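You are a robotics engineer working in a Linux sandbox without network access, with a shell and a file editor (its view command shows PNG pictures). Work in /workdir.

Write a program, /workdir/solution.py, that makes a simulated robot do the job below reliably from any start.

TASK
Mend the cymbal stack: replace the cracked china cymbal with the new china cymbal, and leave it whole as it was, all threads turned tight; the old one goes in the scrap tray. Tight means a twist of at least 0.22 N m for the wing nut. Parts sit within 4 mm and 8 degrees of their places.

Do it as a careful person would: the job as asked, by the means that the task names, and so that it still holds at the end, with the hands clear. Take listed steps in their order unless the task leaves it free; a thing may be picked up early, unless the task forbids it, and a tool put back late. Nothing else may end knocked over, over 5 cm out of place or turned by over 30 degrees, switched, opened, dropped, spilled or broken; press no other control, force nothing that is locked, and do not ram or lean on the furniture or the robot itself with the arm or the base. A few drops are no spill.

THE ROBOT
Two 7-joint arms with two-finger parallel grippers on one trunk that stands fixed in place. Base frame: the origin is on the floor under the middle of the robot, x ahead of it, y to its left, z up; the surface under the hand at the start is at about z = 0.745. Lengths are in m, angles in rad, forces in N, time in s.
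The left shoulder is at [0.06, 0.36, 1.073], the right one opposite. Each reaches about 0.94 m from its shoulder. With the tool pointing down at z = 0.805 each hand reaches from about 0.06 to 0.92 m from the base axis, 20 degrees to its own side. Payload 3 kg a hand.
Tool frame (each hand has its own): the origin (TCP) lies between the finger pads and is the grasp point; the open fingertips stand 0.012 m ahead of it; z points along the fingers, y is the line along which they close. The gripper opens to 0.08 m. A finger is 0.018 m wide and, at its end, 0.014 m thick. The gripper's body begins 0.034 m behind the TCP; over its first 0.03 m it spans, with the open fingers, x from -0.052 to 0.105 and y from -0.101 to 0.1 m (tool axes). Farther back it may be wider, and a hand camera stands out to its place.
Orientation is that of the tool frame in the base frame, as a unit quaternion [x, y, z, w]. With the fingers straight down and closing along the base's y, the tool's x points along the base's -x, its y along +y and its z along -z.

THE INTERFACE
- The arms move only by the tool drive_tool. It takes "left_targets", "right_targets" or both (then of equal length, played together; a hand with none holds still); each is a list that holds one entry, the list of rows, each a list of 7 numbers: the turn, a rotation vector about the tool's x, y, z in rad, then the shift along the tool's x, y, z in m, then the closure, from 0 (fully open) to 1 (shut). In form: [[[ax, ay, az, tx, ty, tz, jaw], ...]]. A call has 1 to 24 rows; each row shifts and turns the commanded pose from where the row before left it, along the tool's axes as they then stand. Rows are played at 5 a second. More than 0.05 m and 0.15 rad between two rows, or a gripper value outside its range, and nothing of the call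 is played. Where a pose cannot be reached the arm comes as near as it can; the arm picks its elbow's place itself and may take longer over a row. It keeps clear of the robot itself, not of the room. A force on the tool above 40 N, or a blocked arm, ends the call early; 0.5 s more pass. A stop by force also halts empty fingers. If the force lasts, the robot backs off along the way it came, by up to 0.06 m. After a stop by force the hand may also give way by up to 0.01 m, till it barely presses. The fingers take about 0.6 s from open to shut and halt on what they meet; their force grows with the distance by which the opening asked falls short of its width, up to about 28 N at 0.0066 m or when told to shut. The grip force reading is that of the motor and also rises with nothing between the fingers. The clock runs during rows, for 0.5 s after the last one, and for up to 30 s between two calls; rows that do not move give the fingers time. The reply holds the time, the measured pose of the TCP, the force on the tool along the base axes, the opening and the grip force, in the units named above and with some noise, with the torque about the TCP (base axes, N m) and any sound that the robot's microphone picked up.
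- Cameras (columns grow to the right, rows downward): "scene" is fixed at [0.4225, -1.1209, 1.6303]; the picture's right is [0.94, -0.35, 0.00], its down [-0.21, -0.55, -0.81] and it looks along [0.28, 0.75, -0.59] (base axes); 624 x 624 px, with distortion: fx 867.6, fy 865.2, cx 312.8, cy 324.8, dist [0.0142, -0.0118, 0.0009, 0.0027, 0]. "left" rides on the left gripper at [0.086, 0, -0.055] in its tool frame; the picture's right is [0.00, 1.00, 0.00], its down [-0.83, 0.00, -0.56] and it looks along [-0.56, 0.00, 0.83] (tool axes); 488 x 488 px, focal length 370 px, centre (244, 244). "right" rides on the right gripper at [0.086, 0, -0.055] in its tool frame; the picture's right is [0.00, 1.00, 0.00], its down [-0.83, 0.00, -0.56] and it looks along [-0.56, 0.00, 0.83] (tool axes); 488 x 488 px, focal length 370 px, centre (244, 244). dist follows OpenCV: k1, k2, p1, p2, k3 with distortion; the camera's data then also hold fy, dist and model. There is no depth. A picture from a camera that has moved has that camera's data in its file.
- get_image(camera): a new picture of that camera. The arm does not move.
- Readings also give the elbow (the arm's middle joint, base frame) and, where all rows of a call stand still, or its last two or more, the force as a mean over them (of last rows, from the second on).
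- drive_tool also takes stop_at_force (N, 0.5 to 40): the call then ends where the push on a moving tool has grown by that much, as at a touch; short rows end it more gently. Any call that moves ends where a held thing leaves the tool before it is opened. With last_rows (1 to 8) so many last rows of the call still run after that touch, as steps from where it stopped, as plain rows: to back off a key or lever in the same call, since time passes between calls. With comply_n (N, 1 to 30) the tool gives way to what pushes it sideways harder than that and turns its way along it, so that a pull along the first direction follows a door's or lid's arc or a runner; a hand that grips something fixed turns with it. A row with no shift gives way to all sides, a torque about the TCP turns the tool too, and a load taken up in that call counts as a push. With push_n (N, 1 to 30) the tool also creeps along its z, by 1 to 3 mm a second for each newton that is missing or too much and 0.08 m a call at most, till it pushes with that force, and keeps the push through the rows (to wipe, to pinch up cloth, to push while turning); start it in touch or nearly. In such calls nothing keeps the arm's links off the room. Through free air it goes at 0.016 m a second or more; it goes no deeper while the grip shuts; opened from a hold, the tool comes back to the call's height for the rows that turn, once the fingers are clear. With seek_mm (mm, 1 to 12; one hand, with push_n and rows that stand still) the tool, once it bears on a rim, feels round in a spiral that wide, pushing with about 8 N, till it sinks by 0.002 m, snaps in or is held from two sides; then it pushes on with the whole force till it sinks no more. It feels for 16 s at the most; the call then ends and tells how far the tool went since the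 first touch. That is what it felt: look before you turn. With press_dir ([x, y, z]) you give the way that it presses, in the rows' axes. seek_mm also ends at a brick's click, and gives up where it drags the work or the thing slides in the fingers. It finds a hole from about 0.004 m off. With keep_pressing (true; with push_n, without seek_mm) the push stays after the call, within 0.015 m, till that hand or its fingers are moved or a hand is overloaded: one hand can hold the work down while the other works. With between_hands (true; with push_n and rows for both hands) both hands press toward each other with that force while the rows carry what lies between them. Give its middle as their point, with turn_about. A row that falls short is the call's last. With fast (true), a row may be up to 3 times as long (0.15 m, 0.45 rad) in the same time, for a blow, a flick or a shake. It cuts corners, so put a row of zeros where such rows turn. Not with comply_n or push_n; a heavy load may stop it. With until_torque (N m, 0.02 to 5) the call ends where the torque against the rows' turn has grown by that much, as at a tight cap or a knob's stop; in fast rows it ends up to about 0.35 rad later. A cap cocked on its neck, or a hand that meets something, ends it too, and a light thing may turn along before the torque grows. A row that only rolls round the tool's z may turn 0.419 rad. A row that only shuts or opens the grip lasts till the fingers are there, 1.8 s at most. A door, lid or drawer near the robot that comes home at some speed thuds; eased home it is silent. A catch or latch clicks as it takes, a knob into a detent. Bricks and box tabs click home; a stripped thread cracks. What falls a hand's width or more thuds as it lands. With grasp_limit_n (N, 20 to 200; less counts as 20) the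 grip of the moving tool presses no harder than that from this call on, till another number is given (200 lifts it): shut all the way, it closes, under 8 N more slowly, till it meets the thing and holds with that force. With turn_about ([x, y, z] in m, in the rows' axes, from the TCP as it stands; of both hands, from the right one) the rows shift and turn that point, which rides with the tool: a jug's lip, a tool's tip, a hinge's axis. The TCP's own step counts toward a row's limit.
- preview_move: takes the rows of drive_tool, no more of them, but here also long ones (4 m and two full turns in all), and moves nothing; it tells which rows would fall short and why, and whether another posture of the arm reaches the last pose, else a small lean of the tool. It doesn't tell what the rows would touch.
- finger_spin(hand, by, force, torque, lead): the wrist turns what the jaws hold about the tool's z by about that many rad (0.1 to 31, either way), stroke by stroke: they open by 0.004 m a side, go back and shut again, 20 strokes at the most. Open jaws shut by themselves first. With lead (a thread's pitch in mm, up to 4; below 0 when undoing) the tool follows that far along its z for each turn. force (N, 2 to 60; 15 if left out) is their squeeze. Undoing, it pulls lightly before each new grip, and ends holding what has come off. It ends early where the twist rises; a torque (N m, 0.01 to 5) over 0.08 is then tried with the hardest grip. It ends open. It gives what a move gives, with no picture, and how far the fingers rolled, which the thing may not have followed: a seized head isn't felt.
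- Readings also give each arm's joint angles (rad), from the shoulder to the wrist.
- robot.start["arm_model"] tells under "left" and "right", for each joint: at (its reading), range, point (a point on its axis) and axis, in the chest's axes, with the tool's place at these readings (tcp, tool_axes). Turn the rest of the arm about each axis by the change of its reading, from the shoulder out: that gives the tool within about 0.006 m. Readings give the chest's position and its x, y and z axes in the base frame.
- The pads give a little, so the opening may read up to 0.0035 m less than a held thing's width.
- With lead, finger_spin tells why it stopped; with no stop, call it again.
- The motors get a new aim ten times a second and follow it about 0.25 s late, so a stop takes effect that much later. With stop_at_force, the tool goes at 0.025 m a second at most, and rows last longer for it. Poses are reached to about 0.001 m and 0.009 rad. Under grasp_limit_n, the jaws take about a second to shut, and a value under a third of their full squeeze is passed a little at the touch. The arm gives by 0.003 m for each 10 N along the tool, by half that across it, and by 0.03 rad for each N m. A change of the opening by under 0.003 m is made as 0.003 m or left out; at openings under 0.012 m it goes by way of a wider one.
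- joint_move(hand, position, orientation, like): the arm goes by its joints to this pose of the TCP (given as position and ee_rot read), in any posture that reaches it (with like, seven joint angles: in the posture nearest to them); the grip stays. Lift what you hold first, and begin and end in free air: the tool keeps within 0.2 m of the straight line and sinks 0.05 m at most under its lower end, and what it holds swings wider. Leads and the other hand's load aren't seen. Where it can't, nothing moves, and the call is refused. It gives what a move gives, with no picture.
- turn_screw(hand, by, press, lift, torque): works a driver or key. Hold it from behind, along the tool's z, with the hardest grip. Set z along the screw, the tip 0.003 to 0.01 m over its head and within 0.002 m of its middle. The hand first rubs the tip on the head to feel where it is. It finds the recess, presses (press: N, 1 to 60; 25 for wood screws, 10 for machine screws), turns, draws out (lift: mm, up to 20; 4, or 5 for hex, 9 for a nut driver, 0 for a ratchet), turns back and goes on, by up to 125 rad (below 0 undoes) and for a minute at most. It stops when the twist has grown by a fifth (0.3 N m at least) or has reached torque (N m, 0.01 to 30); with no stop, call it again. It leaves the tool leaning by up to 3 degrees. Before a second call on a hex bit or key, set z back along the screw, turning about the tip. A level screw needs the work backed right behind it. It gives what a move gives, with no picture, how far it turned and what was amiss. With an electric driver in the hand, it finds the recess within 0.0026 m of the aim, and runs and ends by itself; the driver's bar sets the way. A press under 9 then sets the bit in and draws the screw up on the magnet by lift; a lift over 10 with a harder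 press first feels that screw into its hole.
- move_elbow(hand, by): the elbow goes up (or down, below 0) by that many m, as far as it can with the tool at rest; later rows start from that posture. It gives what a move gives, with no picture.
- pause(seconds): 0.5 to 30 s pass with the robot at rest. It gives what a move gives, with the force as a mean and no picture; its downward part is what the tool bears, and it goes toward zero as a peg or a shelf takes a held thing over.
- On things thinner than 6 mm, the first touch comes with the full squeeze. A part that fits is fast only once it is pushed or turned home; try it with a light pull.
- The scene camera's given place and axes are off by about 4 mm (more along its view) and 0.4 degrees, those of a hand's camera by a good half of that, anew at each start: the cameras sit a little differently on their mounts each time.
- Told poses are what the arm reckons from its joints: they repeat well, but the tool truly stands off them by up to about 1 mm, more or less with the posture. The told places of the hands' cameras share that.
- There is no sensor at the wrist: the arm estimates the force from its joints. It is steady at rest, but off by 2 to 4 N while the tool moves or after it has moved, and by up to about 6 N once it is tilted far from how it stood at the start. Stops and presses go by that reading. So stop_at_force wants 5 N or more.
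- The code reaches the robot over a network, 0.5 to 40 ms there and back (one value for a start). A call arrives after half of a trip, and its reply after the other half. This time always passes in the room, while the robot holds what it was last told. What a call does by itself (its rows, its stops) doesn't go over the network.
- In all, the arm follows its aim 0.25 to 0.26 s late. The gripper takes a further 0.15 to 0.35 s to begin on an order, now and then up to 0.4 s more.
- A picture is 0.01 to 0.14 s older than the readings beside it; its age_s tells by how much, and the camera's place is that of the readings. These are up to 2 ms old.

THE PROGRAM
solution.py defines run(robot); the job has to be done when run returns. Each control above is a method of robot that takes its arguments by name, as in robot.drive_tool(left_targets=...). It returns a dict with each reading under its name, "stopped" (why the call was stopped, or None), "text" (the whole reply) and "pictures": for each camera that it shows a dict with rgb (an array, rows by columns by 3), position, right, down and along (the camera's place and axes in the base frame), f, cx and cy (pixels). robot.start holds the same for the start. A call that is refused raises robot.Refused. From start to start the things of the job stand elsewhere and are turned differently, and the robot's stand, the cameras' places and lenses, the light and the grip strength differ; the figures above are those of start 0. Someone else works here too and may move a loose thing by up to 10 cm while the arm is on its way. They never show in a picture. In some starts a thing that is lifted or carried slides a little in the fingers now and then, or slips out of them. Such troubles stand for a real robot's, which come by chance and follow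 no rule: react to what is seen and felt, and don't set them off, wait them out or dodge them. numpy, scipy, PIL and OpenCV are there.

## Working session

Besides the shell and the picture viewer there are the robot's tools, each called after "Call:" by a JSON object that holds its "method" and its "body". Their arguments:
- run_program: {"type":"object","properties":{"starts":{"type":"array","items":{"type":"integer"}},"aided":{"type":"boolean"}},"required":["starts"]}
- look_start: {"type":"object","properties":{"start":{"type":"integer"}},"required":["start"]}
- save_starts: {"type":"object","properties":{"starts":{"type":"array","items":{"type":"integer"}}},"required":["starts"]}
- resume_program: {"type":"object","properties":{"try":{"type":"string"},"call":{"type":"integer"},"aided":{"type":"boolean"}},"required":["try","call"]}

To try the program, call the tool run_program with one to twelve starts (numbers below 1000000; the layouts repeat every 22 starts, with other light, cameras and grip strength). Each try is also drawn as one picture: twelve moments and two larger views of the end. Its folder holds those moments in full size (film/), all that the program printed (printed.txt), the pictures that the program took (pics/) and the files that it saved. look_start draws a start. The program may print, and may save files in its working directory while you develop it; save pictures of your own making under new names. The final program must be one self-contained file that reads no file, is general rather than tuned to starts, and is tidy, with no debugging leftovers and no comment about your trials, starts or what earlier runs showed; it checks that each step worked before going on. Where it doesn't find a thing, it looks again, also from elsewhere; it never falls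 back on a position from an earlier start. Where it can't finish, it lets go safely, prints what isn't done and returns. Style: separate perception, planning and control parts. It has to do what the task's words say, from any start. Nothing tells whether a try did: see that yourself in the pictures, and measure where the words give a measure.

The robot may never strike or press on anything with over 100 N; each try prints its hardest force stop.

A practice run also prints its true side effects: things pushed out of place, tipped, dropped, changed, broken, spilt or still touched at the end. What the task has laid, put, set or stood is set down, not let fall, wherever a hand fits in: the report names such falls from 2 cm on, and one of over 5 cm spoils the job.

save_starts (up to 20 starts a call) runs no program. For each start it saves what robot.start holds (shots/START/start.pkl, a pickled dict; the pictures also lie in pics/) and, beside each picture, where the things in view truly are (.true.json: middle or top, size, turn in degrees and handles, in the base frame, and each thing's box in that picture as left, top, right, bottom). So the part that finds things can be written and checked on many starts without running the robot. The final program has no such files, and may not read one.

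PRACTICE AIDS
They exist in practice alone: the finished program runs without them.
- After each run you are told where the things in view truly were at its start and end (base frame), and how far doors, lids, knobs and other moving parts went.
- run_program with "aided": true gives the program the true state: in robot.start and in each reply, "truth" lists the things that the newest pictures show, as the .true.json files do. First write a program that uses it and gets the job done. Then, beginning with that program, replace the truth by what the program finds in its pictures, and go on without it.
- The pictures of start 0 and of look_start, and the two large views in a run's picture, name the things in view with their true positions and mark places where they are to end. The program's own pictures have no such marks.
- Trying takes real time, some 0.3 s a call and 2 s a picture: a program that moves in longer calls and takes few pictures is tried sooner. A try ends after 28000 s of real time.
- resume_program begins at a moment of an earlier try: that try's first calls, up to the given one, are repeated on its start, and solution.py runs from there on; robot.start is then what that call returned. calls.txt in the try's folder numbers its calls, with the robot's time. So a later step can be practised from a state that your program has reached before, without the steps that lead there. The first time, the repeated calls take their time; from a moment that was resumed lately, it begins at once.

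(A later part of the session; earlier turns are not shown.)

```bash
cd /workdir; cat src/p0_head.py src/p1_core.py
```

```text
"""Mend the cymbal stack: swap the cracked china cymbal for the new one."""
from collections import namedtuple
from contextlib import suppress
from functools import cached_property, partial
from itertools import chain

import cv2
import numpy as np
from scipy.spatial.transform import Rotation

UP = np.array([0.0, 0.0, 1.0])


def turn(rotation_vector):
    return Rotation.from_rotvec(rotation_vector).as_matrix()


def rotation_vector(matrix):
    return Rotation.from_matrix(matrix).as_rotvec()


def gap(a, b):
    """Horizontal distance between two places."""
    return float(np.hypot(a[0] - b[0], a[1] - b[1]))


def at_height(place, z):
    return np.array([place[0], place[1], z])


# ---------------------------------------------------------------------------
# Perception: pictures, and outlines of known shapes fitted to them
# ---------------------------------------------------------------------------

ANY, RED, DARK = range(3)       # kinds of edge: any contrast, red inside, dark inside


class Pose(namedtuple('Pose', 'at axes')):
    def world(self, points):
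        return points @ self.axes.T + self.at

    def local(self, points):
        return (points - self.at) @ self.axes

    def moved(self, step):
        return Pose(self.at + step[:3], turn(step[3:]) @ self.axes)

    def carrying(self, inner):
        return Pose(self.world(inner.at), self.axes @ inner.axes)

    def inverse(self):
        return Pose(-self.at @ self.axes, self.axes.T)

    def raised(self, by):
        return Pose(self.at + UP * by, self.axes)

    @property
    def tilt(self):
        return float(np.arccos(np.clip(self.axes[2, 2], -1, 1)))

    @property
    def yaw(self):
        return float(np.arctan2(self.axes[1, 0], self.axes[0, 0]))


def upright(place, yaw=0.0):
    return Pose(np.array(place, float), turn(UP * yaw))


CAMERA = Pose(np.array([0.0856, 0.0, -0.0543]),         # a hand's camera in its tool's frame
              np.array([[0, 1, 0], [-0.8268, 0, -0.5625], [-0.5625, 0, 0.8268]]).T)


class View:
    """A hand camera's picture. `mount` is the true camera within the told one."""

    def __init__(self, picture, opening, mount=upright([0, 0, 0])):
        told = Pose(np.array(picture['position'], float),
                    np.column_stack([picture[k] for k in ('right', 'down', 'along')]))
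        self.camera = told.carrying(mount)
        self.tool = told.carrying(CAMERA.inverse())
        self.focal = picture['f']
        self.centre = np.array([picture['cx'], picture['cy']]) - 0.5
        rgb = cv2.GaussianBlur(picture['rgb'].astype(np.float32), (0, 0), 0.7)
        r, g, b = cv2.split(rgb)
        self.rgb = rgb
        self.last_pixel = np.array(r.shape[::-1]) - 1
        self.red = np.clip((r - g - 1.5 * np.maximum(g - b, 0)) / (r + g + b + 20), 0, 0.4)
        self.layers = np.dstack([np.sqrt(rgb), self.red])
        self.free = np.pad(np.ones(np.array(r.shape) - 4, np.float32), 2)
        if opening is not None:
            self._mask_fingers(opening)

    def _mask_fingers(self, opening):
        pad = [(x, y, z) for x in (-0.009, 0.009) for y in (0, 0.014) for z in (-0.005, 0.011)]
        shank = [(x, y, z) for x in (-0.010, 0.010)
                 for y, z in ((0.008, -0.005), (0.015, -0.005), (0.025, -0.035), (0.045, -0.035))]
        for side in (-1, 1):
            for corners in (pad, shank):
                self.mask(self.tool.world((np.array(corners) + [0, opening / 2, 0]) * [1, side, 1]))

    def mask(self, points):
        """Leave out the part of the picture that a convex thing covers."""
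        hull = cv2.convexHull(self.project(points).round().astype(np.int32))
        cv2.fillConvexPoly(self.free, hull, 0)
        cv2.polylines(self.free, [hull], True, 0, 5)

    def project(self, points):
        q = self.camera.local(points)
        return self.centre + self.focal * q[..., :2] / np.maximum(q[..., 2:], 1e-3)

    def on_plane(self, pixels, z):
        rays = np.dstack([(pixels - self.centre) / self.focal, np.ones(pixels.shape[:2])]) @ self.camera.axes.T
        return self.camera.at + rays * (z - self.camera.at[2]) / np.minimum(rays[..., 2:], -0.05)

    @cached_property
    def edge_field(self):
        """Each pixel's edge as a vector at twice its direction, with a length of up to one."""
        tones = self.layers * np.float32([1, 1, 1, 15])
        dx, dy = cv2.Sobel(tones, -1, 1, 0) / 8, cv2.Sobel(tones, -1, 0, 1) / 8
        field = np.dstack([np.sum(dx * dx - dy * dy, 2), np.sum(2 * dx * dy, 2)])
        field *= (self.free / (np.linalg.norm(field, axis=2) + 0.15))[..., None]
        return cv2.GaussianBlur(field, (0, 0), 1.0)

    def edges_at(self, points):
        columns, rows = np.clip(self.project(points) + 0.5, 0, self.last_pixel).astype(int).T
        return self.edge_field[rows, columns]

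    def sample(self, image, pixels, outside=cv2.BORDER_REPLICATE):
        return cv2.remap(image, pixels.astype(np.float32), None, cv2.INTER_LINEAR, borderMode=outside)

    def shows(self, pixels):
        columns, rows = np.clip(pixels + 0.5, 0, self.last_pixel).astype(int).T
        return self.free[rows, columns] > 0.5


Outline = namedtuple('Outline', 'points tangents kinds weights')


def join(outlines):
    return Outline(*map(np.concatenate, zip(*outlines)))


def circle(radius, height, kind=ANY, count=48, weight=1.0, inside=True):
    angles = np.linspace(0, 2 * np.pi, count, endpoint=False)
    c, s, zero = np.cos(angles), np.sin(angles), np.zeros(count)
    return Outline(np.column_stack([radius * c, radius * s, zero + height]),
                   np.column_stack([-s, c, zero]) * (1 if inside else -1),
                   np.full(count, kind), zero + weight)


def segment(start, end, kind=ANY, count=12, weight=1.0):
    """A straight edge; seen from the camera, its inside lies to the left."""
    points = np.linspace(start, end, count)
    return Outline(points, np.tile(points[-1] - points[0], (count, 1)),
                   np.full(count, kind), np.full(count, weight))


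def unhidden(outline, eye, cylinders):
    """The part of an outline that no upright cylinder (radius, bottom, top) hides from the eye."""
    p, rays = outline.points, eye - outline.points
    rise = np.where(np.abs(rays[:, 2]) < 1e-6, 1e-6, rays[:, 2])
    nearest = -np.sum(p[:, :2] * rays[:, :2], 1) / (np.sum(rays[:, :2] ** 2, 1) + 1e-12)
    seen = np.ones(len(p), bool)
    for radius, bottom, top in cylinders:
        first, last = np.sort([(bottom - p[:, 2]) / rise, (top - p[:, 2]) / rise], axis=0)
        first = np.maximum(first, 0)
        closest = p[:, :2] + np.clip(nearest, first, last)[:, None] * rays[:, :2]
        seen &= (last <= first + 1e-4) | (np.hypot(*closest.T) > radius - 2e-4)
    return Outline(*(a[seen] for a in outline))


Match = namedtuple('Match', 'pose score seen')


class EdgeProfiles:
    """Edge strength along the normals of a projected outline."""
    STEP = 0.5

    def __init__(self, view, shape, pose, spread, span):
        outline = shape(pose.local(view.camera.at))
        pixels = view.project(pose.world(outline.points))
        shown = view.shows(pixels)
        self.seen = outline.weights[shown].sum() / (outline.weights.sum() + 1e-9)
        self.outline = outline = Outline(*(a[shown] for a in outline))
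        if shown.sum() < 8:
            self.seen = 0.0
            return
        pixels = pixels[shown]
        ahead = outline.points + 1e-4 * outline.tangents / np.linalg.norm(outline.tangents, axis=1)[:, None]
        along = view.project(pose.world(ahead)) - pixels
        along /= np.linalg.norm(along, axis=1)[:, None] + 1e-12
        normals = along[:, ::-1] * [-1, 1]
        self.pixels, self.normals = pixels, normals
        self.slopes = np.column_stack([
            np.sum((view.project(pose.moved(step).world(outline.points)) - pixels) * normals, 1) * 100
            for step in np.diag(spread) / 100])
        half = int(min(span * np.abs(self.slopes).sum(1).max() + 4, 60) / self.STEP)
        self.offsets = np.arange(-half, half + 1) * self.STEP
        grid = pixels[:, None] + normals[:, None] * self.offsets[:, None]
        tones = np.mean([view.sample(view.layers, grid + k * along[:, None]) for k in (-1, 0, 1)], 0)
        change = np.gradient(tones, self.STEP, axis=1)
        by_kind = np.stack([np.linalg.norm(change[..., :3], axis=2) / 0.45,
                            -change[..., 3] / 0.025,
                            change[..., :3].mean(2) / 0.25])
        self.raw = np.maximum(by_kind[outline.kinds, np.arange(len(pixels))], 0)
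        self.raw *= view.sample(view.free, grid, cv2.BORDER_CONSTANT) > 0.5
        self.strength = (self.raw / (self.raw + 1)).astype(np.float32)

    def best_step(self, span, samples):
        """The change of pose, in spreads, that lays the outline on the strongest edges."""
        random = np.random.default_rng(0)
        rows = np.arange(len(self.strength))
        kept = np.zeros((1, 6))
        for scale in span * 0.45 ** np.arange(6):
            steps = kept[random.integers(len(kept), size=samples)] + scale * random.uniform(-1, 1, (samples, 6))
            steps = np.clip(np.vstack([kept, steps]), -span, span)
            blur = max(0.12 * scale * np.abs(self.slopes).sum(1).mean() / self.STEP, 0.3)
            strength = cv2.GaussianBlur(self.strength, (2 * int(2 * blur) + 3, 1), blur)
            columns = ((steps @ self.slopes.T - self.offsets[0]) / self.STEP + 0.5).astype(int)
            values = strength[rows, np.clip(columns, 0, len(self.offsets) - 1)] @ self.outline.weights
            kept = steps[np.argsort(-values)[:12]]
        return kept[0]

    def nearest_edges(self, within):
        """For each point, the offset (px) and the strength of the best edge near it."""
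        raw = self.raw
        peaks = (raw[:, 1:-1] >= raw[:, :-2]) & (raw[:, 1:-1] > raw[:, 2:])
        merit = peaks * self.strength[:, 1:-1] * np.exp(-0.5 * (self.offsets[1:-1] / within) ** 2)
        rows, best = np.arange(len(raw)), merit.argmax(1) + 1
        before, peak, after = raw[rows, best - 1], raw[rows, best], raw[rows, best + 1]
        shift = np.clip(0.5 * (after - before) / np.maximum(2 * peak - before - after, 1e-6), -0.5, 0.5)
        return self.offsets[best] + shift * self.STEP, merit.max(1)


def fit(view, shape, guess, shift, rise=0.0, tilt=0.0, yaw=0.0, samples=500):
    """Fit a shape near a guessed pose; the four bounds tell how far it may be off."""
    spread = np.array([shift, shift, rise, tilt, tilt, yaw])
    pose, total = guess, np.zeros(6)
    for span in (1.0, 0.25):
        profiles = EdgeProfiles(view, shape, pose, spread, span)
        if not profiles.seen:
            return Match(guess, 0.0, 0.0)
        step = profiles.best_step(span, samples) * (spread > 0)
        pose, total = pose.moved(step * spread), total + step
    for within in (1.5, 1.0, 1.0):
        profiles = EdgeProfiles(view, shape, pose, spread, 0)
        if not profiles.seen:
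            return Match(guess, 0.0, 0.0)
        offsets, merit = profiles.nearest_edges(within)
        weights = merit * profiles.outline.weights
        weighted = profiles.slopes.T * weights
        step = np.linalg.solve(weighted @ profiles.slopes + 2 * np.eye(6), weighted @ offsets - 2 * total)
        pose, total = pose.moved(step * spread), total + step
    return Match(pose, float(weights.sum() / profiles.outline.weights.sum()), profiles.seen)


def finger_outline(eye):
    """Where the dark pads meet the light fingers, with the jaws wide open."""
    edges = []
    for side in (-1, 1):
        ends = [((0.009, 0.04916, 0.008), (0.009, 0.04916, -0.003)),
                ((0.008, 0.04827, -0.0048), (-0.008, 0.04827, -0.0048)),
                ((0.009, 0.047, -0.0048), (0.009, 0.041, -0.0048))]
        for pair, kind, count in zip(ends, (DARK, DARK, ANY), (20, 20, 8)):
            edges.append(segment(*(np.array(pair) * [1, side, 1])[::-side], kind, count))
    return join(edges)


def find_mount(picture):
    """The camera's true place on its mount, from where it sees the open fingers, and the fit's score."""
    view = View(picture, None)
    view.camera = upright([0, 0, 0])
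    tool = CAMERA.inverse()
    rough = max((fit(view, finger_outline, tool.raised(depth), 0.007, 0.006, samples=1500)
                 for depth in (-0.006, 0.0, 0.006)), key=lambda match: match.score)
    match = fit(view, finger_outline, rough.pose, 0.002, 0.002, yaw=0.012)
    return tool.carrying(match.pose.inverse()), match.score
```

```bash
cd /workdir; cat src/p2_parts.py
```

```text
# ---------------------------------------------------------------------------
# Perception: the parts. Each has its origin in the middle of its top face.
# ---------------------------------------------------------------------------

def sides(radius, bottom, top, eye, kind=ANY, count=8):
    """The two contour lines of an upright cylinder."""
    bearing = np.arctan2(eye[1], eye[0])
    half = np.arccos(min(radius / (np.hypot(eye[0], eye[1]) + 1e-9), 1))
    weight = min(half, 1.0) + 1e-3
    lines = []
    for sign, heights in ((1, (bottom, top)), (-1, (top, bottom))):
        foot = radius * np.array([np.cos(bearing + sign * half), np.sin(bearing + sign * half)])
        lines.append(segment(at_height(foot, heights[0]), at_height(foot, heights[1]), kind, count, weight))
    return join(lines)


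def cymbal_outline(radius, drop):
    def outline(eye):
        return join([unhidden(circle(radius, -drop, count=96), eye, [(0.0245, -0.017, -0.0015)]),
                     circle(0.0233, 0, count=40, weight=0.6),
                     unhidden(circle(0.0245, -0.0015, count=40, weight=0.6), eye, [(0.0233, -0.0015, 0)]),
                     circle(0.0053, 0, count=24)])
    return outline


def felt_outline(eye, squash=1.0):
    """Between the fingers a felt is narrower, along its y, by the factor `squash`."""
    scale = np.array([1, squash, 1])
    top, eye = circle(0.0177, 0, RED), eye / scale
    facing = top.points[:, :2] @ eye[:2] > 0.0177 ** 2
    outline = join([top._replace(kinds=np.where(facing, ANY, RED)),
                    unhidden(circle(0.0177, -0.018, weight=0.6), eye, [(0.0178, -0.018, 0)]),
                    circle(0.0045, 0, count=20)])
    return outline._replace(points=outline.points * scale, tangents=outline.tangents * scale)


def placed(shape, pose):
    """A shape that has this pose in another frame."""
    def outline(eye):
        own = shape(pose.local(eye))
        return own._replace(points=pose.world(own.points), tangents=own.tangents @ pose.axes.T)
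    return outline


def felt_from_the_side(eye):
    rims = unhidden(join([circle(0.0177, 0), circle(0.0177, -0.018)]), eye, [(0.0178, -0.018, 0)])
    return join([rims, sides(0.0177, -0.018, 0, eye, RED)])


WING = [(0.008, 0.0006), (0.015, 0.008), (0.0222, 0.0072), (0.0204, -0.0065), (0.011, -0.009)]      # (x, z)


def nut_from_the_side(eye):
    wings = [segment((wing * x, 0.00175, z), (wing * next_x, 0.00175, next_z), count=8)
             for wing in (-1, 1) for (x, z), (next_x, next_z) in zip(WING, WING[1:])]
    rims = [circle(0.0078, 0, count=24), circle(0.004, -0.014, count=16),
            circle(0.012, -0.011, count=24, weight=0.6), circle(0.012, -0.014, count=24, weight=0.6)]
    return unhidden(join(wings + rims), eye, [(0.0078, -0.011, 0), (0.012, -0.014, -0.011)])


def nut_outline(eye):
    hub = [(0.0078, -0.011, 0)]
    wings = []
    for wing in (-1, 1):
        for face in (-0.00175, 0.00175):
            corners = [np.array([wing * x, face, z]) for x, z in WING]
            edges = 3 if face * eye[1] > 0 or wing * eye[0] > 0.03 else 2
            wings += [segment(a, b, count=5) for a, b in zip(corners[:edges], corners[1:])]
    return join([circle(0.0042, 0, count=24), circle(0.0078, 0, count=32),
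                 unhidden(join([circle(0.012, -0.011, count=32, weight=0.6)] + wings), eye, hub)])


def rod_outline(eye):
    return join([circle(0.0031, 0, count=24),
                 unhidden(circle(0.004, -0.0012, count=24, weight=0.5), eye, [(0.0033, -0.0012, 0)]),
                 sides(0.004, -0.011, -0.002, eye)])


def square(half, height):
    """The sides of a level square, without its corners."""
    corners = half * np.array([[1, 1, 0], [-1, 1, 0], [-1, -1, 0], [1, -1, 0], [1, 1, 0]]) + UP * height
    return join([segment(0.9 * a + 0.1 * b, 0.1 * a + 0.9 * b, count=24) for a, b in zip(corners, corners[1:])])


def tray_outline(eye):
    return square(0.1125, 0)


# height: from the lowest point to the origin; seat: what it adds to a stack;
# solids: cylinders (radius, bottom, top) that hide what is below them.
Kind = namedtuple('Kind', 'outline radius height seat solids colour symmetry')
CUP = (0.0245, -0.017, 0)
CHINA = Kind(cymbal_outline(0.090, 0.0287), 0.090, 0.030, 0.002, (CUP, (0.090, -0.029, -0.028)), 'brass', None)
BELL = Kind(cymbal_outline(0.065, 0.0238), 0.065, 0.026, 0.002, (CUP, (0.065, -0.024, -0.023)), 'steel', None)
FELT = Kind(felt_outline, 0.0175, 0.018, 0.018, ((0.0175, -0.018, 0),), 'red', None)
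NUT = Kind(nut_outline, 0.023, 0.014, 0.014, ((0.012, -0.014, -0.011), (0.0078, -0.011, 0)), None, np.pi)
TRAY = Kind(tray_outline, 0.1125, 0.021, 0.0, (), 'orange', np.pi / 2)

# A felt on its rim, and a nut on its flange and wings: the origin is the highest point, and the top faces along x.
ON_RIM = Pose(np.array([0.009, 0, -0.0177]), turn([0, np.pi / 2, 0]))
ON_WINGS = Pose(np.array([0.0088, 0, -0.0162]), turn([0, 1.94, 0]) @ turn(UP * np.pi / 2))
FALLEN = {FELT: Kind(placed(felt_from_the_side, ON_RIM), 0.009, 0.035, 0.0, (), 'red', np.pi),
          NUT: Kind(placed(nut_from_the_side, ON_WINGS), 0.026, 0.0235, 0.0, (), None, 2 * np.pi)}

STACK = (FELT, CHINA, FELT, BELL, FELT, NUT)        # from the bottom up
ROD_LENGTH = 0.071                                  # above the shoulder that bears the stack


def level_in_stack(count):
    """Height over the rod's tip of the top of the stack's lowest `count` parts."""
    return sum(kind.seat for kind in STACK[:count]) - ROD_LENGTH


def stack_outline(count):
    """The stand with its lowest `count` parts, about the rod's tip; the nut is left out."""
    def outline(eye):
        outlines, solids = [], [(0.004, -ROD_LENGTH, 0)]
        for index in range(count, 0, -1):
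            kind, level = STACK[index - 1], level_in_stack(index)
            if kind is not NUT:
                own = kind.outline(eye - UP * level)
                outlines.append(unhidden(own._replace(points=own.points + UP * level), eye, solids))
            solids += [(radius, bottom + level, top + level) for radius, bottom, top in kind.solids]
        return join(outlines)
    return outline


def stack_kind(count):
    return Kind(stack_outline(count), CHINA.radius, ROD_LENGTH, 0.0, (), None, None)


def has_colour(view, kind, pose):
    """Whether the picture shows the colour of that kind of part on a band across its face (red: only there)."""
    if kind.colour is None:
        return True
    bow = circle(0.7 * kind.radius, -0.85 * kind.height)
    band = {'red': circle(0.75 * kind.radius, 0), 'orange': square(0.9 * kind.radius, -0.01)}.get(kind.colour, bow)
    pixels = view.project(pose.world(band.points))
    pixels = pixels[view.shows(pixels)][None]
    if pixels.shape[1] < 6:
        return False
    r, g, b = view.sample(view.rgb, pixels)[0].T + 1
    surroundings = view.sample(view.red, view.project(pose.world(circle(0.03, 0).points))[None])
    return {'red': np.median(view.sample(view.red, pixels)) > max(0.2, 3 * np.percentile(surroundings, 70)),
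            'orange': np.median(g / r) < 0.56 and np.median(b / r) < 0.45,
            'brass': np.median(b / r) < 0.45,
            'steel': np.median(b / r) > 0.45}[kind.colour]


def clutter(view, kind, places):
    """How busy the picture is on a ring round a part at the places: on a patterned ground any outline meets edges."""
    ring = circle(kind.radius + 0.015, 0).points
    return np.mean([np.linalg.norm(view.edges_at(places + offset), axis=-1) for offset in ring], 0)


def candidates(view, kind, z, allowed, stray):
    """The poses at height z, among the allowed places, whose outline meets the most edges, with their votes."""
    stride = 2
    pixels = np.stack(np.meshgrid(*[np.arange(0, size, stride) for size in view.free.shape[::-1]]), -1)
    places = view.on_plane(pixels, z)
    mask = allowed(places)
    if not mask.any():
        return []
    places, found = places[mask], []
    middle = places.mean(0)
    handicap = clutter(view, kind, places) if stray else 0
    for yaw in np.arange(0, kind.symmetry, min(kind.symmetry, np.pi) / 12) if kind.symmetry else [0.0]:
        pose = upright(middle, yaw)
        outline = kind.outline(pose.local(view.camera.at))
        outline = Outline(*(a[::len(outline.points) // 64 + 1] for a in outline))
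        offsets = outline.points @ pose.axes.T
        along = view.project(middle + offsets + 1e-4 * outline.tangents @ pose.axes.T) - view.project(middle + offsets)
        doubled = 2 * np.arctan2(along[:, 0], -along[:, 1])
        votes = sum(view.edges_at(places + offset) @ (weight * np.array([np.cos(angle), np.sin(angle)]))
                    for offset, angle, weight in zip(offsets, doubled, outline.weights / outline.weights.sum()))
        votes -= handicap
        for _ in range(3):
            best = votes.argmax()
            found.append((votes[best], upright(places[best], yaw)))
            votes[np.linalg.norm(places - places[best], axis=1) < 0.012] = -np.inf
    return found


def anywhere(places):
    return np.ones(places.shape[:-1], bool)


def within(centre, radius):
    return lambda places: np.linalg.norm((places - centre)[..., :2], axis=-1) < radius


def propped_up(pose, height):
    """Poses of a part of that height that leans on something, with its underside where it was."""
    for lean in np.vstack([circle(0.3, 0, count=6).points, circle(0.6, 0, count=10).points]):
        yield Pose(pose.at + (turn(lean) @ UP - UP) * height, turn(lean) @ pose.axes)


def search(view, kind, heights, allowed, least=0.45, stray=False):
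    """The pose of a kind of part with its origin near one of the heights, or None. A stray one may lie aslant."""
    def merit(match):
        plausible = match.seen > 0.4 and has_colour(view, kind, match.pose) and allowed(match.pose.at)
        return plausible * (match.score - (clutter(view, kind, match.pose.at) if stray else 0))

    play = 0.2 if kind.symmetry else 0.0
    found = sorted((c for z in heights for c in candidates(view, kind, z, allowed, stray)), key=lambda c: -c[0])
    guesses = [pose for _, pose in found if has_colour(view, kind, pose)][:6]
    matches = [fit(view, kind.outline, pose, 0.004, 0.008, yaw=play, samples=300) for pose in guesses]
    if stray and not kind.symmetry and max(map(merit, matches), default=0) < 0.45:
        matches += [fit(view, kind.outline, lean, 0.012, 0.015, 0.2, play, samples=300)
                    for pose in guesses for lean in propped_up(pose, kind.height)]
    best = max(matches, key=merit, default=None)
    return best.pose if best and merit(best) > least else None


def search_stray(view, kind, allowed, least):
    """A part may have fallen onto others; one that lies on its side stays only on level ground."""
    above_table = [0.0, 0.009] if kind in FALLEN.values() else np.arange(0.002, 0.11, 0.015)
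    return search(view, kind, TABLE_Z + kind.height + np.array(above_table), allowed, least, stray=True)


# How far a part may be from where it is thought to be, as (shift, rise, tilt); the likeliest case comes first.
IN_PLACE = ((0.004, 0.002, 0.0),)
RESTING = ((0.006, 0.006, 0.0), (0.008, 0.008, 0.15), (0.012, 0.014, 0.4))
REACHED = IN_PLACE + ((0.006, 0.006, 0.15),)
HELD = ((0.0015, 0.0015, 0.04), (0.005, 0.005, 0.12), (0.012, 0.012, 0.4))


def recognise(view, kind, guess, bounds, least=0.33):
    """The pose of a part that is thought to be near `guess`, or None. Wider bounds have to fit clearly better."""
    best = None
    for shift, rise, tilt in bounds:
        yaw = 0.0 if not kind.symmetry else tilt or 0.6
        match = fit(view, kind.outline, guess, shift, rise, tilt, yaw, samples=900)
        if best is None or match.score > best.score + 0.04:
            best = match
    return best.pose if best.score > least and best.seen > 0.4 and has_colour(view, kind, best.pose) else None


def recognise_rod(view, tip, count):
    """The place of the rod's bare tip, thought to be near `tip` over `count` parts, or None."""
    whole = fit(view, lambda eye: join([stack_outline(count)(eye), rod_outline(eye)]), upright(tip), 0.005)
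    rod = fit(view, rod_outline, whole.pose, 0.002)
    return rod.pose.at if min(whole.score, rod.score) > 0.33 else None


def recognise_held(view, kind, hold, opening):
    """The pose of the part in the fingers, last known as `hold` in the tool's frame, or None."""
    guess, squashed = view.tool.carrying(hold), upright([0, 0, 0])
    if kind is FELT:
        kind = kind._replace(outline=partial(felt_outline, squash=(opening - 0.0004) / 0.0354))
        across = guess.axes.T @ view.tool.axes[:, 1]
        squashed = upright([0, 0, 0], np.arctan2(-across[0], across[1]))
    pose = recognise(view, kind, guess.carrying(squashed), HELD)
    return pose and pose.carrying(squashed.inverse())


def colour_at(views, points):
    """The hue of the places as (log green/red, log blue/red); NaN where no view shows them."""
    hues = np.full((len(points), 2), np.nan)
    for view in views:
        pixels = view.project(points)
        shown = view.shows(pixels)
        rgb = view.sample(view.rgb, pixels[None])[0] + 5
        hues[shown] = np.log(rgb[:, 1:] / rgb[:, :1])[shown]
    return hues


def bare_share(views, place, radius, table_hue):
    """How much of a disc on the table is seen to be bare."""
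    points = place + np.vstack([circle(r, 0, count=24).points for r in radius * np.sqrt(np.linspace(0.05, 1, 6))])
    return float(np.mean(np.all(np.abs(colour_at(views, points) - table_hue) < [0.15, 0.3], axis=1)))
```

```bash
cd /workdir; cat src/p3_plan.py src/p4_arm.py
```

```text
# ---------------------------------------------------------------------------
# Planning: attitudes, grips, places and paths
# ---------------------------------------------------------------------------

TABLE_Z = 0.745
DOWN = np.diag([-1.0, 1.0, -1.0])       # the tool's axes, fingers down, at a yaw of zero
LEAN = 0.61                             # leaning by this, the hand's camera looks straight down
SIGN = {'left': 1, 'right': -1}
PITCH = 0.00125                         # of the nut's thread
NUT_REST = 0.0087                       # the loose nut's top over the rod's tip
NUT_YAWS = (-3.9, 1.3)                  # what the left wrist allows

# opening: to reach round the part; squeeze: the opening asked to hold it; widths: what it may then read;
# over: the TCP's height over the part's top. Felt is held gently, or it would bind on the rod.
Grip = namedtuple('Grip', 'opening squeeze widths over')
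GRIPS = {CHINA: Grip(0.08, 0.0, [0.049], 0.0025), BELL: Grip(0.08, 0.0, [0.049], 0.001),
         FELT: Grip(0.06, 0.0325, [0.033], 0.0015), NUT: Grip(0.058, 0.0, [0.0145, 0.044], 0.004)}


def attitude(yaw, lean=(0.0, 0.0, 0.0)):
    return turn(lean) @ turn(UP * yaw) @ DOWN


def yaw_and_lean(axes, side):
    """The inverse of attitude(), with the yaw inside the range of that arm's wrist."""
    axis = np.cross(-UP, axes[:, 2])
    lean = axis * np.arctan2(np.linalg.norm(axis), -axes[2, 2]) / (np.linalg.norm(axis) + 1e-12)
    middle = -1.2 * SIGN[side]
    return wrapped(Pose(None, turn(-lean) @ axes @ DOWN).yaw, middle - np.pi, 2 * np.pi), lean


def wrapped(angle, least, period):
    return (angle - least) % period + least


def bearing(side, place):
    """The direction from an arm's shoulder to a place, as an angle."""
    return float(np.arctan2(place[1] - 0.36 * SIGN[side], place[0] - 0.06))


def outward(side, place, swing=0.0):
    return turn(UP * (bearing(side, place) + swing))[:, 0]


def leaning(side, place, swing=0.0, lean=LEAN):
    """Fingers slanting outward with the camera on top: the palm clears the rod and the view is from above."""
    return attitude(bearing(side, place) + swing - np.pi, lean * np.cross(outward(side, place, swing), UP))


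def viewpoint(side, place, height):
    """The tool's pose that far over a place, with the place in the middle of the picture."""
    return Pose(place + UP * height - outward(side, place) * np.interp(height, [0.08, 0.2], [0.004, 0.04]),
                leaning(side, place))


def resting_pose(side):
    place = np.array([0.6, 0.38 * SIGN[side], 1.0])
    return Pose(place, leaning(side, place))


def survey_places(side):
    """Places of the table to look at, the likeliest first."""
    return [np.array([x, y * SIGN[side], TABLE_Z]) for x, y in
            ((0.78, 0.2), (0.62, 0.2), (0.76, 0.45), (0.72, -0.02), (0.56, 0.45), (0.56, -0.02))]


def levelling(axis):
    """The least turn that stands an axis upright; a slight slant is let be."""
    crooked = np.cross(axis, UP)
    sine = np.linalg.norm(crooked)
    return turn(crooked * np.arcsin(sine) / sine) if sine > 0.06 else np.eye(3)


def grip_pose(side, kind, pose, swing=0.0, lowest_yaw=-1.84):
    """Where the tool grips a part: the nut from above by its hub, the others leaning, by their sides."""
    over = UP * GRIPS[kind].over
    if kind is NUT:
        grip = Pose(over, attitude(wrapped(pose.yaw + swing, lowest_yaw, np.pi)))
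    else:
        away = outward(side, pose.at, swing)
        lean = LEAN + min(pose.axes[:, 2] @ away + 0.05, 0)     # the wrist cannot follow a part that tips toward it
        grip = Pose(over - 0.004 * away, leaning(side, pose.at, swing, lean))
    return Pose(pose.at, levelling(pose.axes[:, 2]).T).carrying(grip)


def fingertips(kind):
    """The tips of the fingers in the tool's frame, opened to reach round a kind of part."""
    return np.array([(0, side * (GRIPS[kind].opening / 2 + 0.007), 0.016) for side in (-1, 1)])


def clearest_swing(side, kind, pose, wish, obstacles):
    """The turn of a grip about the vertical, near the wished one, that keeps the hand off cylinders (top, radius)."""
    hand = np.vstack([fingertips(kind), [(x, y, -0.034) for x in (-0.035, 0.03) for y in np.linspace(-0.09, 0.09, 7)]])

    def cost(swing):
        points = grip_pose(side, kind, pose, swing).world(hand)
        return 0.005 * abs(swing - wish) + sum(max(radius + 0.012 - gap(point, top), 0) for top, radius in obstacles
                                               for point in points if point[2] < top[2] + 0.003)
    return min([0.0, np.pi / 2] if kind is NUT else [wish, *np.linspace(-0.6, 1.2, 7) * SIGN[side]], key=cost)


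def placing_pose(side, kind, hold, top):
    """The tool's pose that brings a held part's top, level, to a place."""
    axes = attitude(0.0) if kind is NUT else leaning(side, top)
    axes = levelling(axes @ hold.axes[:, 2]) @ axes
    return Pose(top - axes @ hold.at, axes)


def lowest(kind, pose):
    """The height of a part's lowest point."""
    return pose.at[2] - kind.height * np.cos(pose.tilt) - kind.radius * np.sin(pose.tilt)


def between(side, start, goal, share):
    """The pose a share of the way from start to goal, turning within the wrist's range."""
    (yaw, lean), (last_yaw, last_lean) = yaw_and_lean(start.axes, side), yaw_and_lean(goal.axes, side)
    return Pose(start.at + share * (goal.at - start.at),
                attitude(yaw + share * (last_yaw - yaw), lean + share * (last_lean - lean)))


def clear_height(place, radius, posts):
    """The height at which a thing of that radius clears what lies on the table, and the posts with their cymbals."""
    reach = max(radius, 0.035) + CHINA.radius + 0.01
    return max([TABLE_Z + 0.03] + [post[2] for post in posts if gap(post, place) < reach])


def path(side, start, goal, radius, hanging, posts):
    """Waypoints that keep the hand, and a thing of that radius that hangs below its TCP, just clear."""
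    if gap(start.at, goal.at) < 0.004:
        return [goal]
    poses = [between(side, start, goal, share) for share in np.linspace(0, 1, 21)]
    needed = np.array([clear_height(pose.at, radius, posts) for pose in poses]) + 0.01 + hanging
    needed[[0, -1]] = np.maximum(needed[[0, -1]], [start.at[2], goal.at[2]])
    corners = [0]
    while corners[-1] < len(poses) - 1:
        ahead = needed[corners[-1] + 1:] - needed[corners[-1]]
        slopes = ahead / np.arange(1, len(ahead) + 1)
        corners.append(corners[-1] + 1 + np.flatnonzero(slopes > slopes.max() - 1e-6)[-1])
    return [Pose(at_height(poses[i].at, needed[i]), poses[i].axes) for i in corners] + [goal]


def choose_places(views, tip, wishes):
    """For each wish (offset from the stack, radius), the nearest bare place on the table."""
    wanted = [at_height(tip[:2] + offset, TABLE_Z) for offset, _ in wishes]
    table_hue = np.nanmedian(colour_at(views, np.vstack([w + circle(0.03, 0).points for w in wanted])), 0)
    shifts = np.array([(x, y, 0) for x in np.arange(-8, 9, 2) for y in np.arange(-8, 9, 2)]) / 100
    chosen = []
    for wish, (_, radius) in zip(wanted, wishes):
        def cost(place):
            crowded = gap(place, tip) < 0.19 or any(gap(place, other) < radius + size + 0.025
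                                                     for other, size in chosen)
            bare = bare_share(views, place, min(radius + 0.025, 0.06), table_hue)
            return gap(place, wish) + (1 - bare) + crowded
        chosen.append((min(wish + shifts, key=cost), radius))
    return [place for place, _ in chosen]


# ---------------------------------------------------------------------------
# Control: one arm
# ---------------------------------------------------------------------------

class Setback(Exception):
    """A step did not work as meant; another attempt may."""


class Arm:
    def __init__(self, robot, side):
        self.robot, self.side = robot, side
        self.closure = 0.0
        self.offset = np.zeros(3)       # the TCP as the camera's place gives it, less its own reading
        self.mount, self.mount_score = find_mount(robot.start['pictures'][side])
        self.cramped = False            # a joint has met its limit, or the wrist has rolled over and soon will
        self.home = {'position': list(robot.start[f'{side}_position']),
                     'orientation': list(robot.start[f'{side}_ee_rot']),
                     'like': list(robot.start[f'{side}_joint angles'])}
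        self._read(robot.start)

    def _read(self, reply):
        self.told = Pose(np.array(reply[f'{self.side}_position']),
                         Rotation.from_quat(reply[f'{self.side}_ee_rot']).as_matrix())
        self.opening = reply[f'{self.side}_opening']
        self.squeeze = reply[f'{self.side}_grasp_force']
        self.gripping = self.squeeze > 0.8 and self.opening > 0.002
        self.twist = reply[f'{self.side}_moment'][2]
        self.cramped |= abs(reply[f'{self.side}_joint angles'][4]) > 2.0 or 'at its end' in reply['text']

    def _order(self, control, **arguments):
        try:
            reply = control(**arguments)
        except self.robot.Refused as refusal:
            raise Setback(f'a move of the {self.side} hand was refused: {refusal}')
        self._read(reply)
        return reply['stopped']

    @property
    def pose(self):
        return Pose(self.told.at + self.offset, self.told.axes)

    @property
    def yaw(self):
        return yaw_and_lean(self.told.axes, self.side)[0]

    def look(self):
        picture = self.robot.get_image(camera=self.side)['pictures'][self.side]
        if self.mount_score < 0.7 and self.closure == 0:
            self.mount, self.mount_score = max((self.mount, self.mount_score), find_mount(picture),
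                                               key=lambda found: found[1])
        view = View(picture, self.opening, self.mount)
        self.offset = view.tool.at - self.told.at
        return view

    def drive(self, steps, **options):
        """Play steps (turn and shift along the tool's axes); returns why they were stopped, or None."""
        rows = [[*map(float, step), self.closure] for step in steps]
        for first in range(0, len(rows), 24):
            stop = self._order(self.robot.drive_tool, **{f'{self.side}_targets': [rows[first:first + 24]]}, **options)
            if stop:
                return stop
        return None

    def follow(self, waypoints, stride=0.035, **options):
        steps, here = [], self.pose
        for waypoint in waypoints:
            start = here
            (yaw, lean), (last_yaw, last_lean) = (yaw_and_lean(p.axes, self.side) for p in (start, waypoint))
            swing = abs(last_yaw - yaw) + np.linalg.norm(last_lean - lean)
            count = int(max(np.linalg.norm(waypoint.at - start.at) / stride, swing / 0.14)) + 1
            if waypoint is not waypoints[-1] and np.linalg.norm(waypoint.at - start.at) + swing < 0.001:
                continue
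            for share in np.arange(1, count + 1) / count:
                there = between(self.side, start, waypoint, share)
                step = here.inverse().carrying(there)
                steps.append([*rotation_vector(step.axes), *step.at])
                here = there
        return self.drive(steps + [np.zeros(6)], **options)

    def distance_to(self, pose):
        return float(np.linalg.norm(pose.at - self.pose.at))

    def settle(self, pose):
        """Go the last millimetres to a pose."""
        if self.distance_to(pose) > 0.002 or np.abs(pose.axes - self.pose.axes).max() > 0.015:
            self.follow([pose])
        for _ in range(3):
            if self.distance_to(pose) > 0.0006:
                self.follow([Pose(0.7 * pose.at + 0.3 * self.pose.at, self.pose.axes)])
        if self.distance_to(pose) > 0.003:
            raise Setback(f'the {self.side} hand cannot get to {np.round(pose.at, 3)}')

    def feel_to(self, pose, stride=0.005, limit=8):
        """Go straight to a pose unless something is in the way; a first stop may be the reading's noise."""
        stops = 0
        for _ in range(3):
            stops += bool(self.follow([pose], stride, stop_at_force=limit))
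            if self.distance_to(pose) < 0.002 or stops == 2:
                break
            stride = min(stride, 0.002)
        return self.distance_to(pose) < 0.002

    def roll(self, angle, pitch=0.0, stride=0.4, **options):
        """Turn the upright hand by a yaw, rising with it as on a thread."""
        count = int(abs(angle) / stride) + 1
        step = np.array([0, 0, -angle, 0, 0, -pitch * angle / (2 * np.pi)]) / count
        return self.drive([step] * count + [np.zeros(6)], **options)

    def set_opening(self, opening):
        self.closure = float(1 - opening / 0.08)
        self.drive([np.zeros(6)])

    def hold_still(self):
        return self.drive([np.zeros(6)] * 3)

    def unwind(self):
        """Take up the first pose and posture again, if the hand is high up and there is a way."""
        if self.pose.at[2] > TABLE_Z + 0.2:
            self.cramped = False
            with suppress(Setback):
                self._order(self.robot.joint_move, hand=self.side, **self.home)
```

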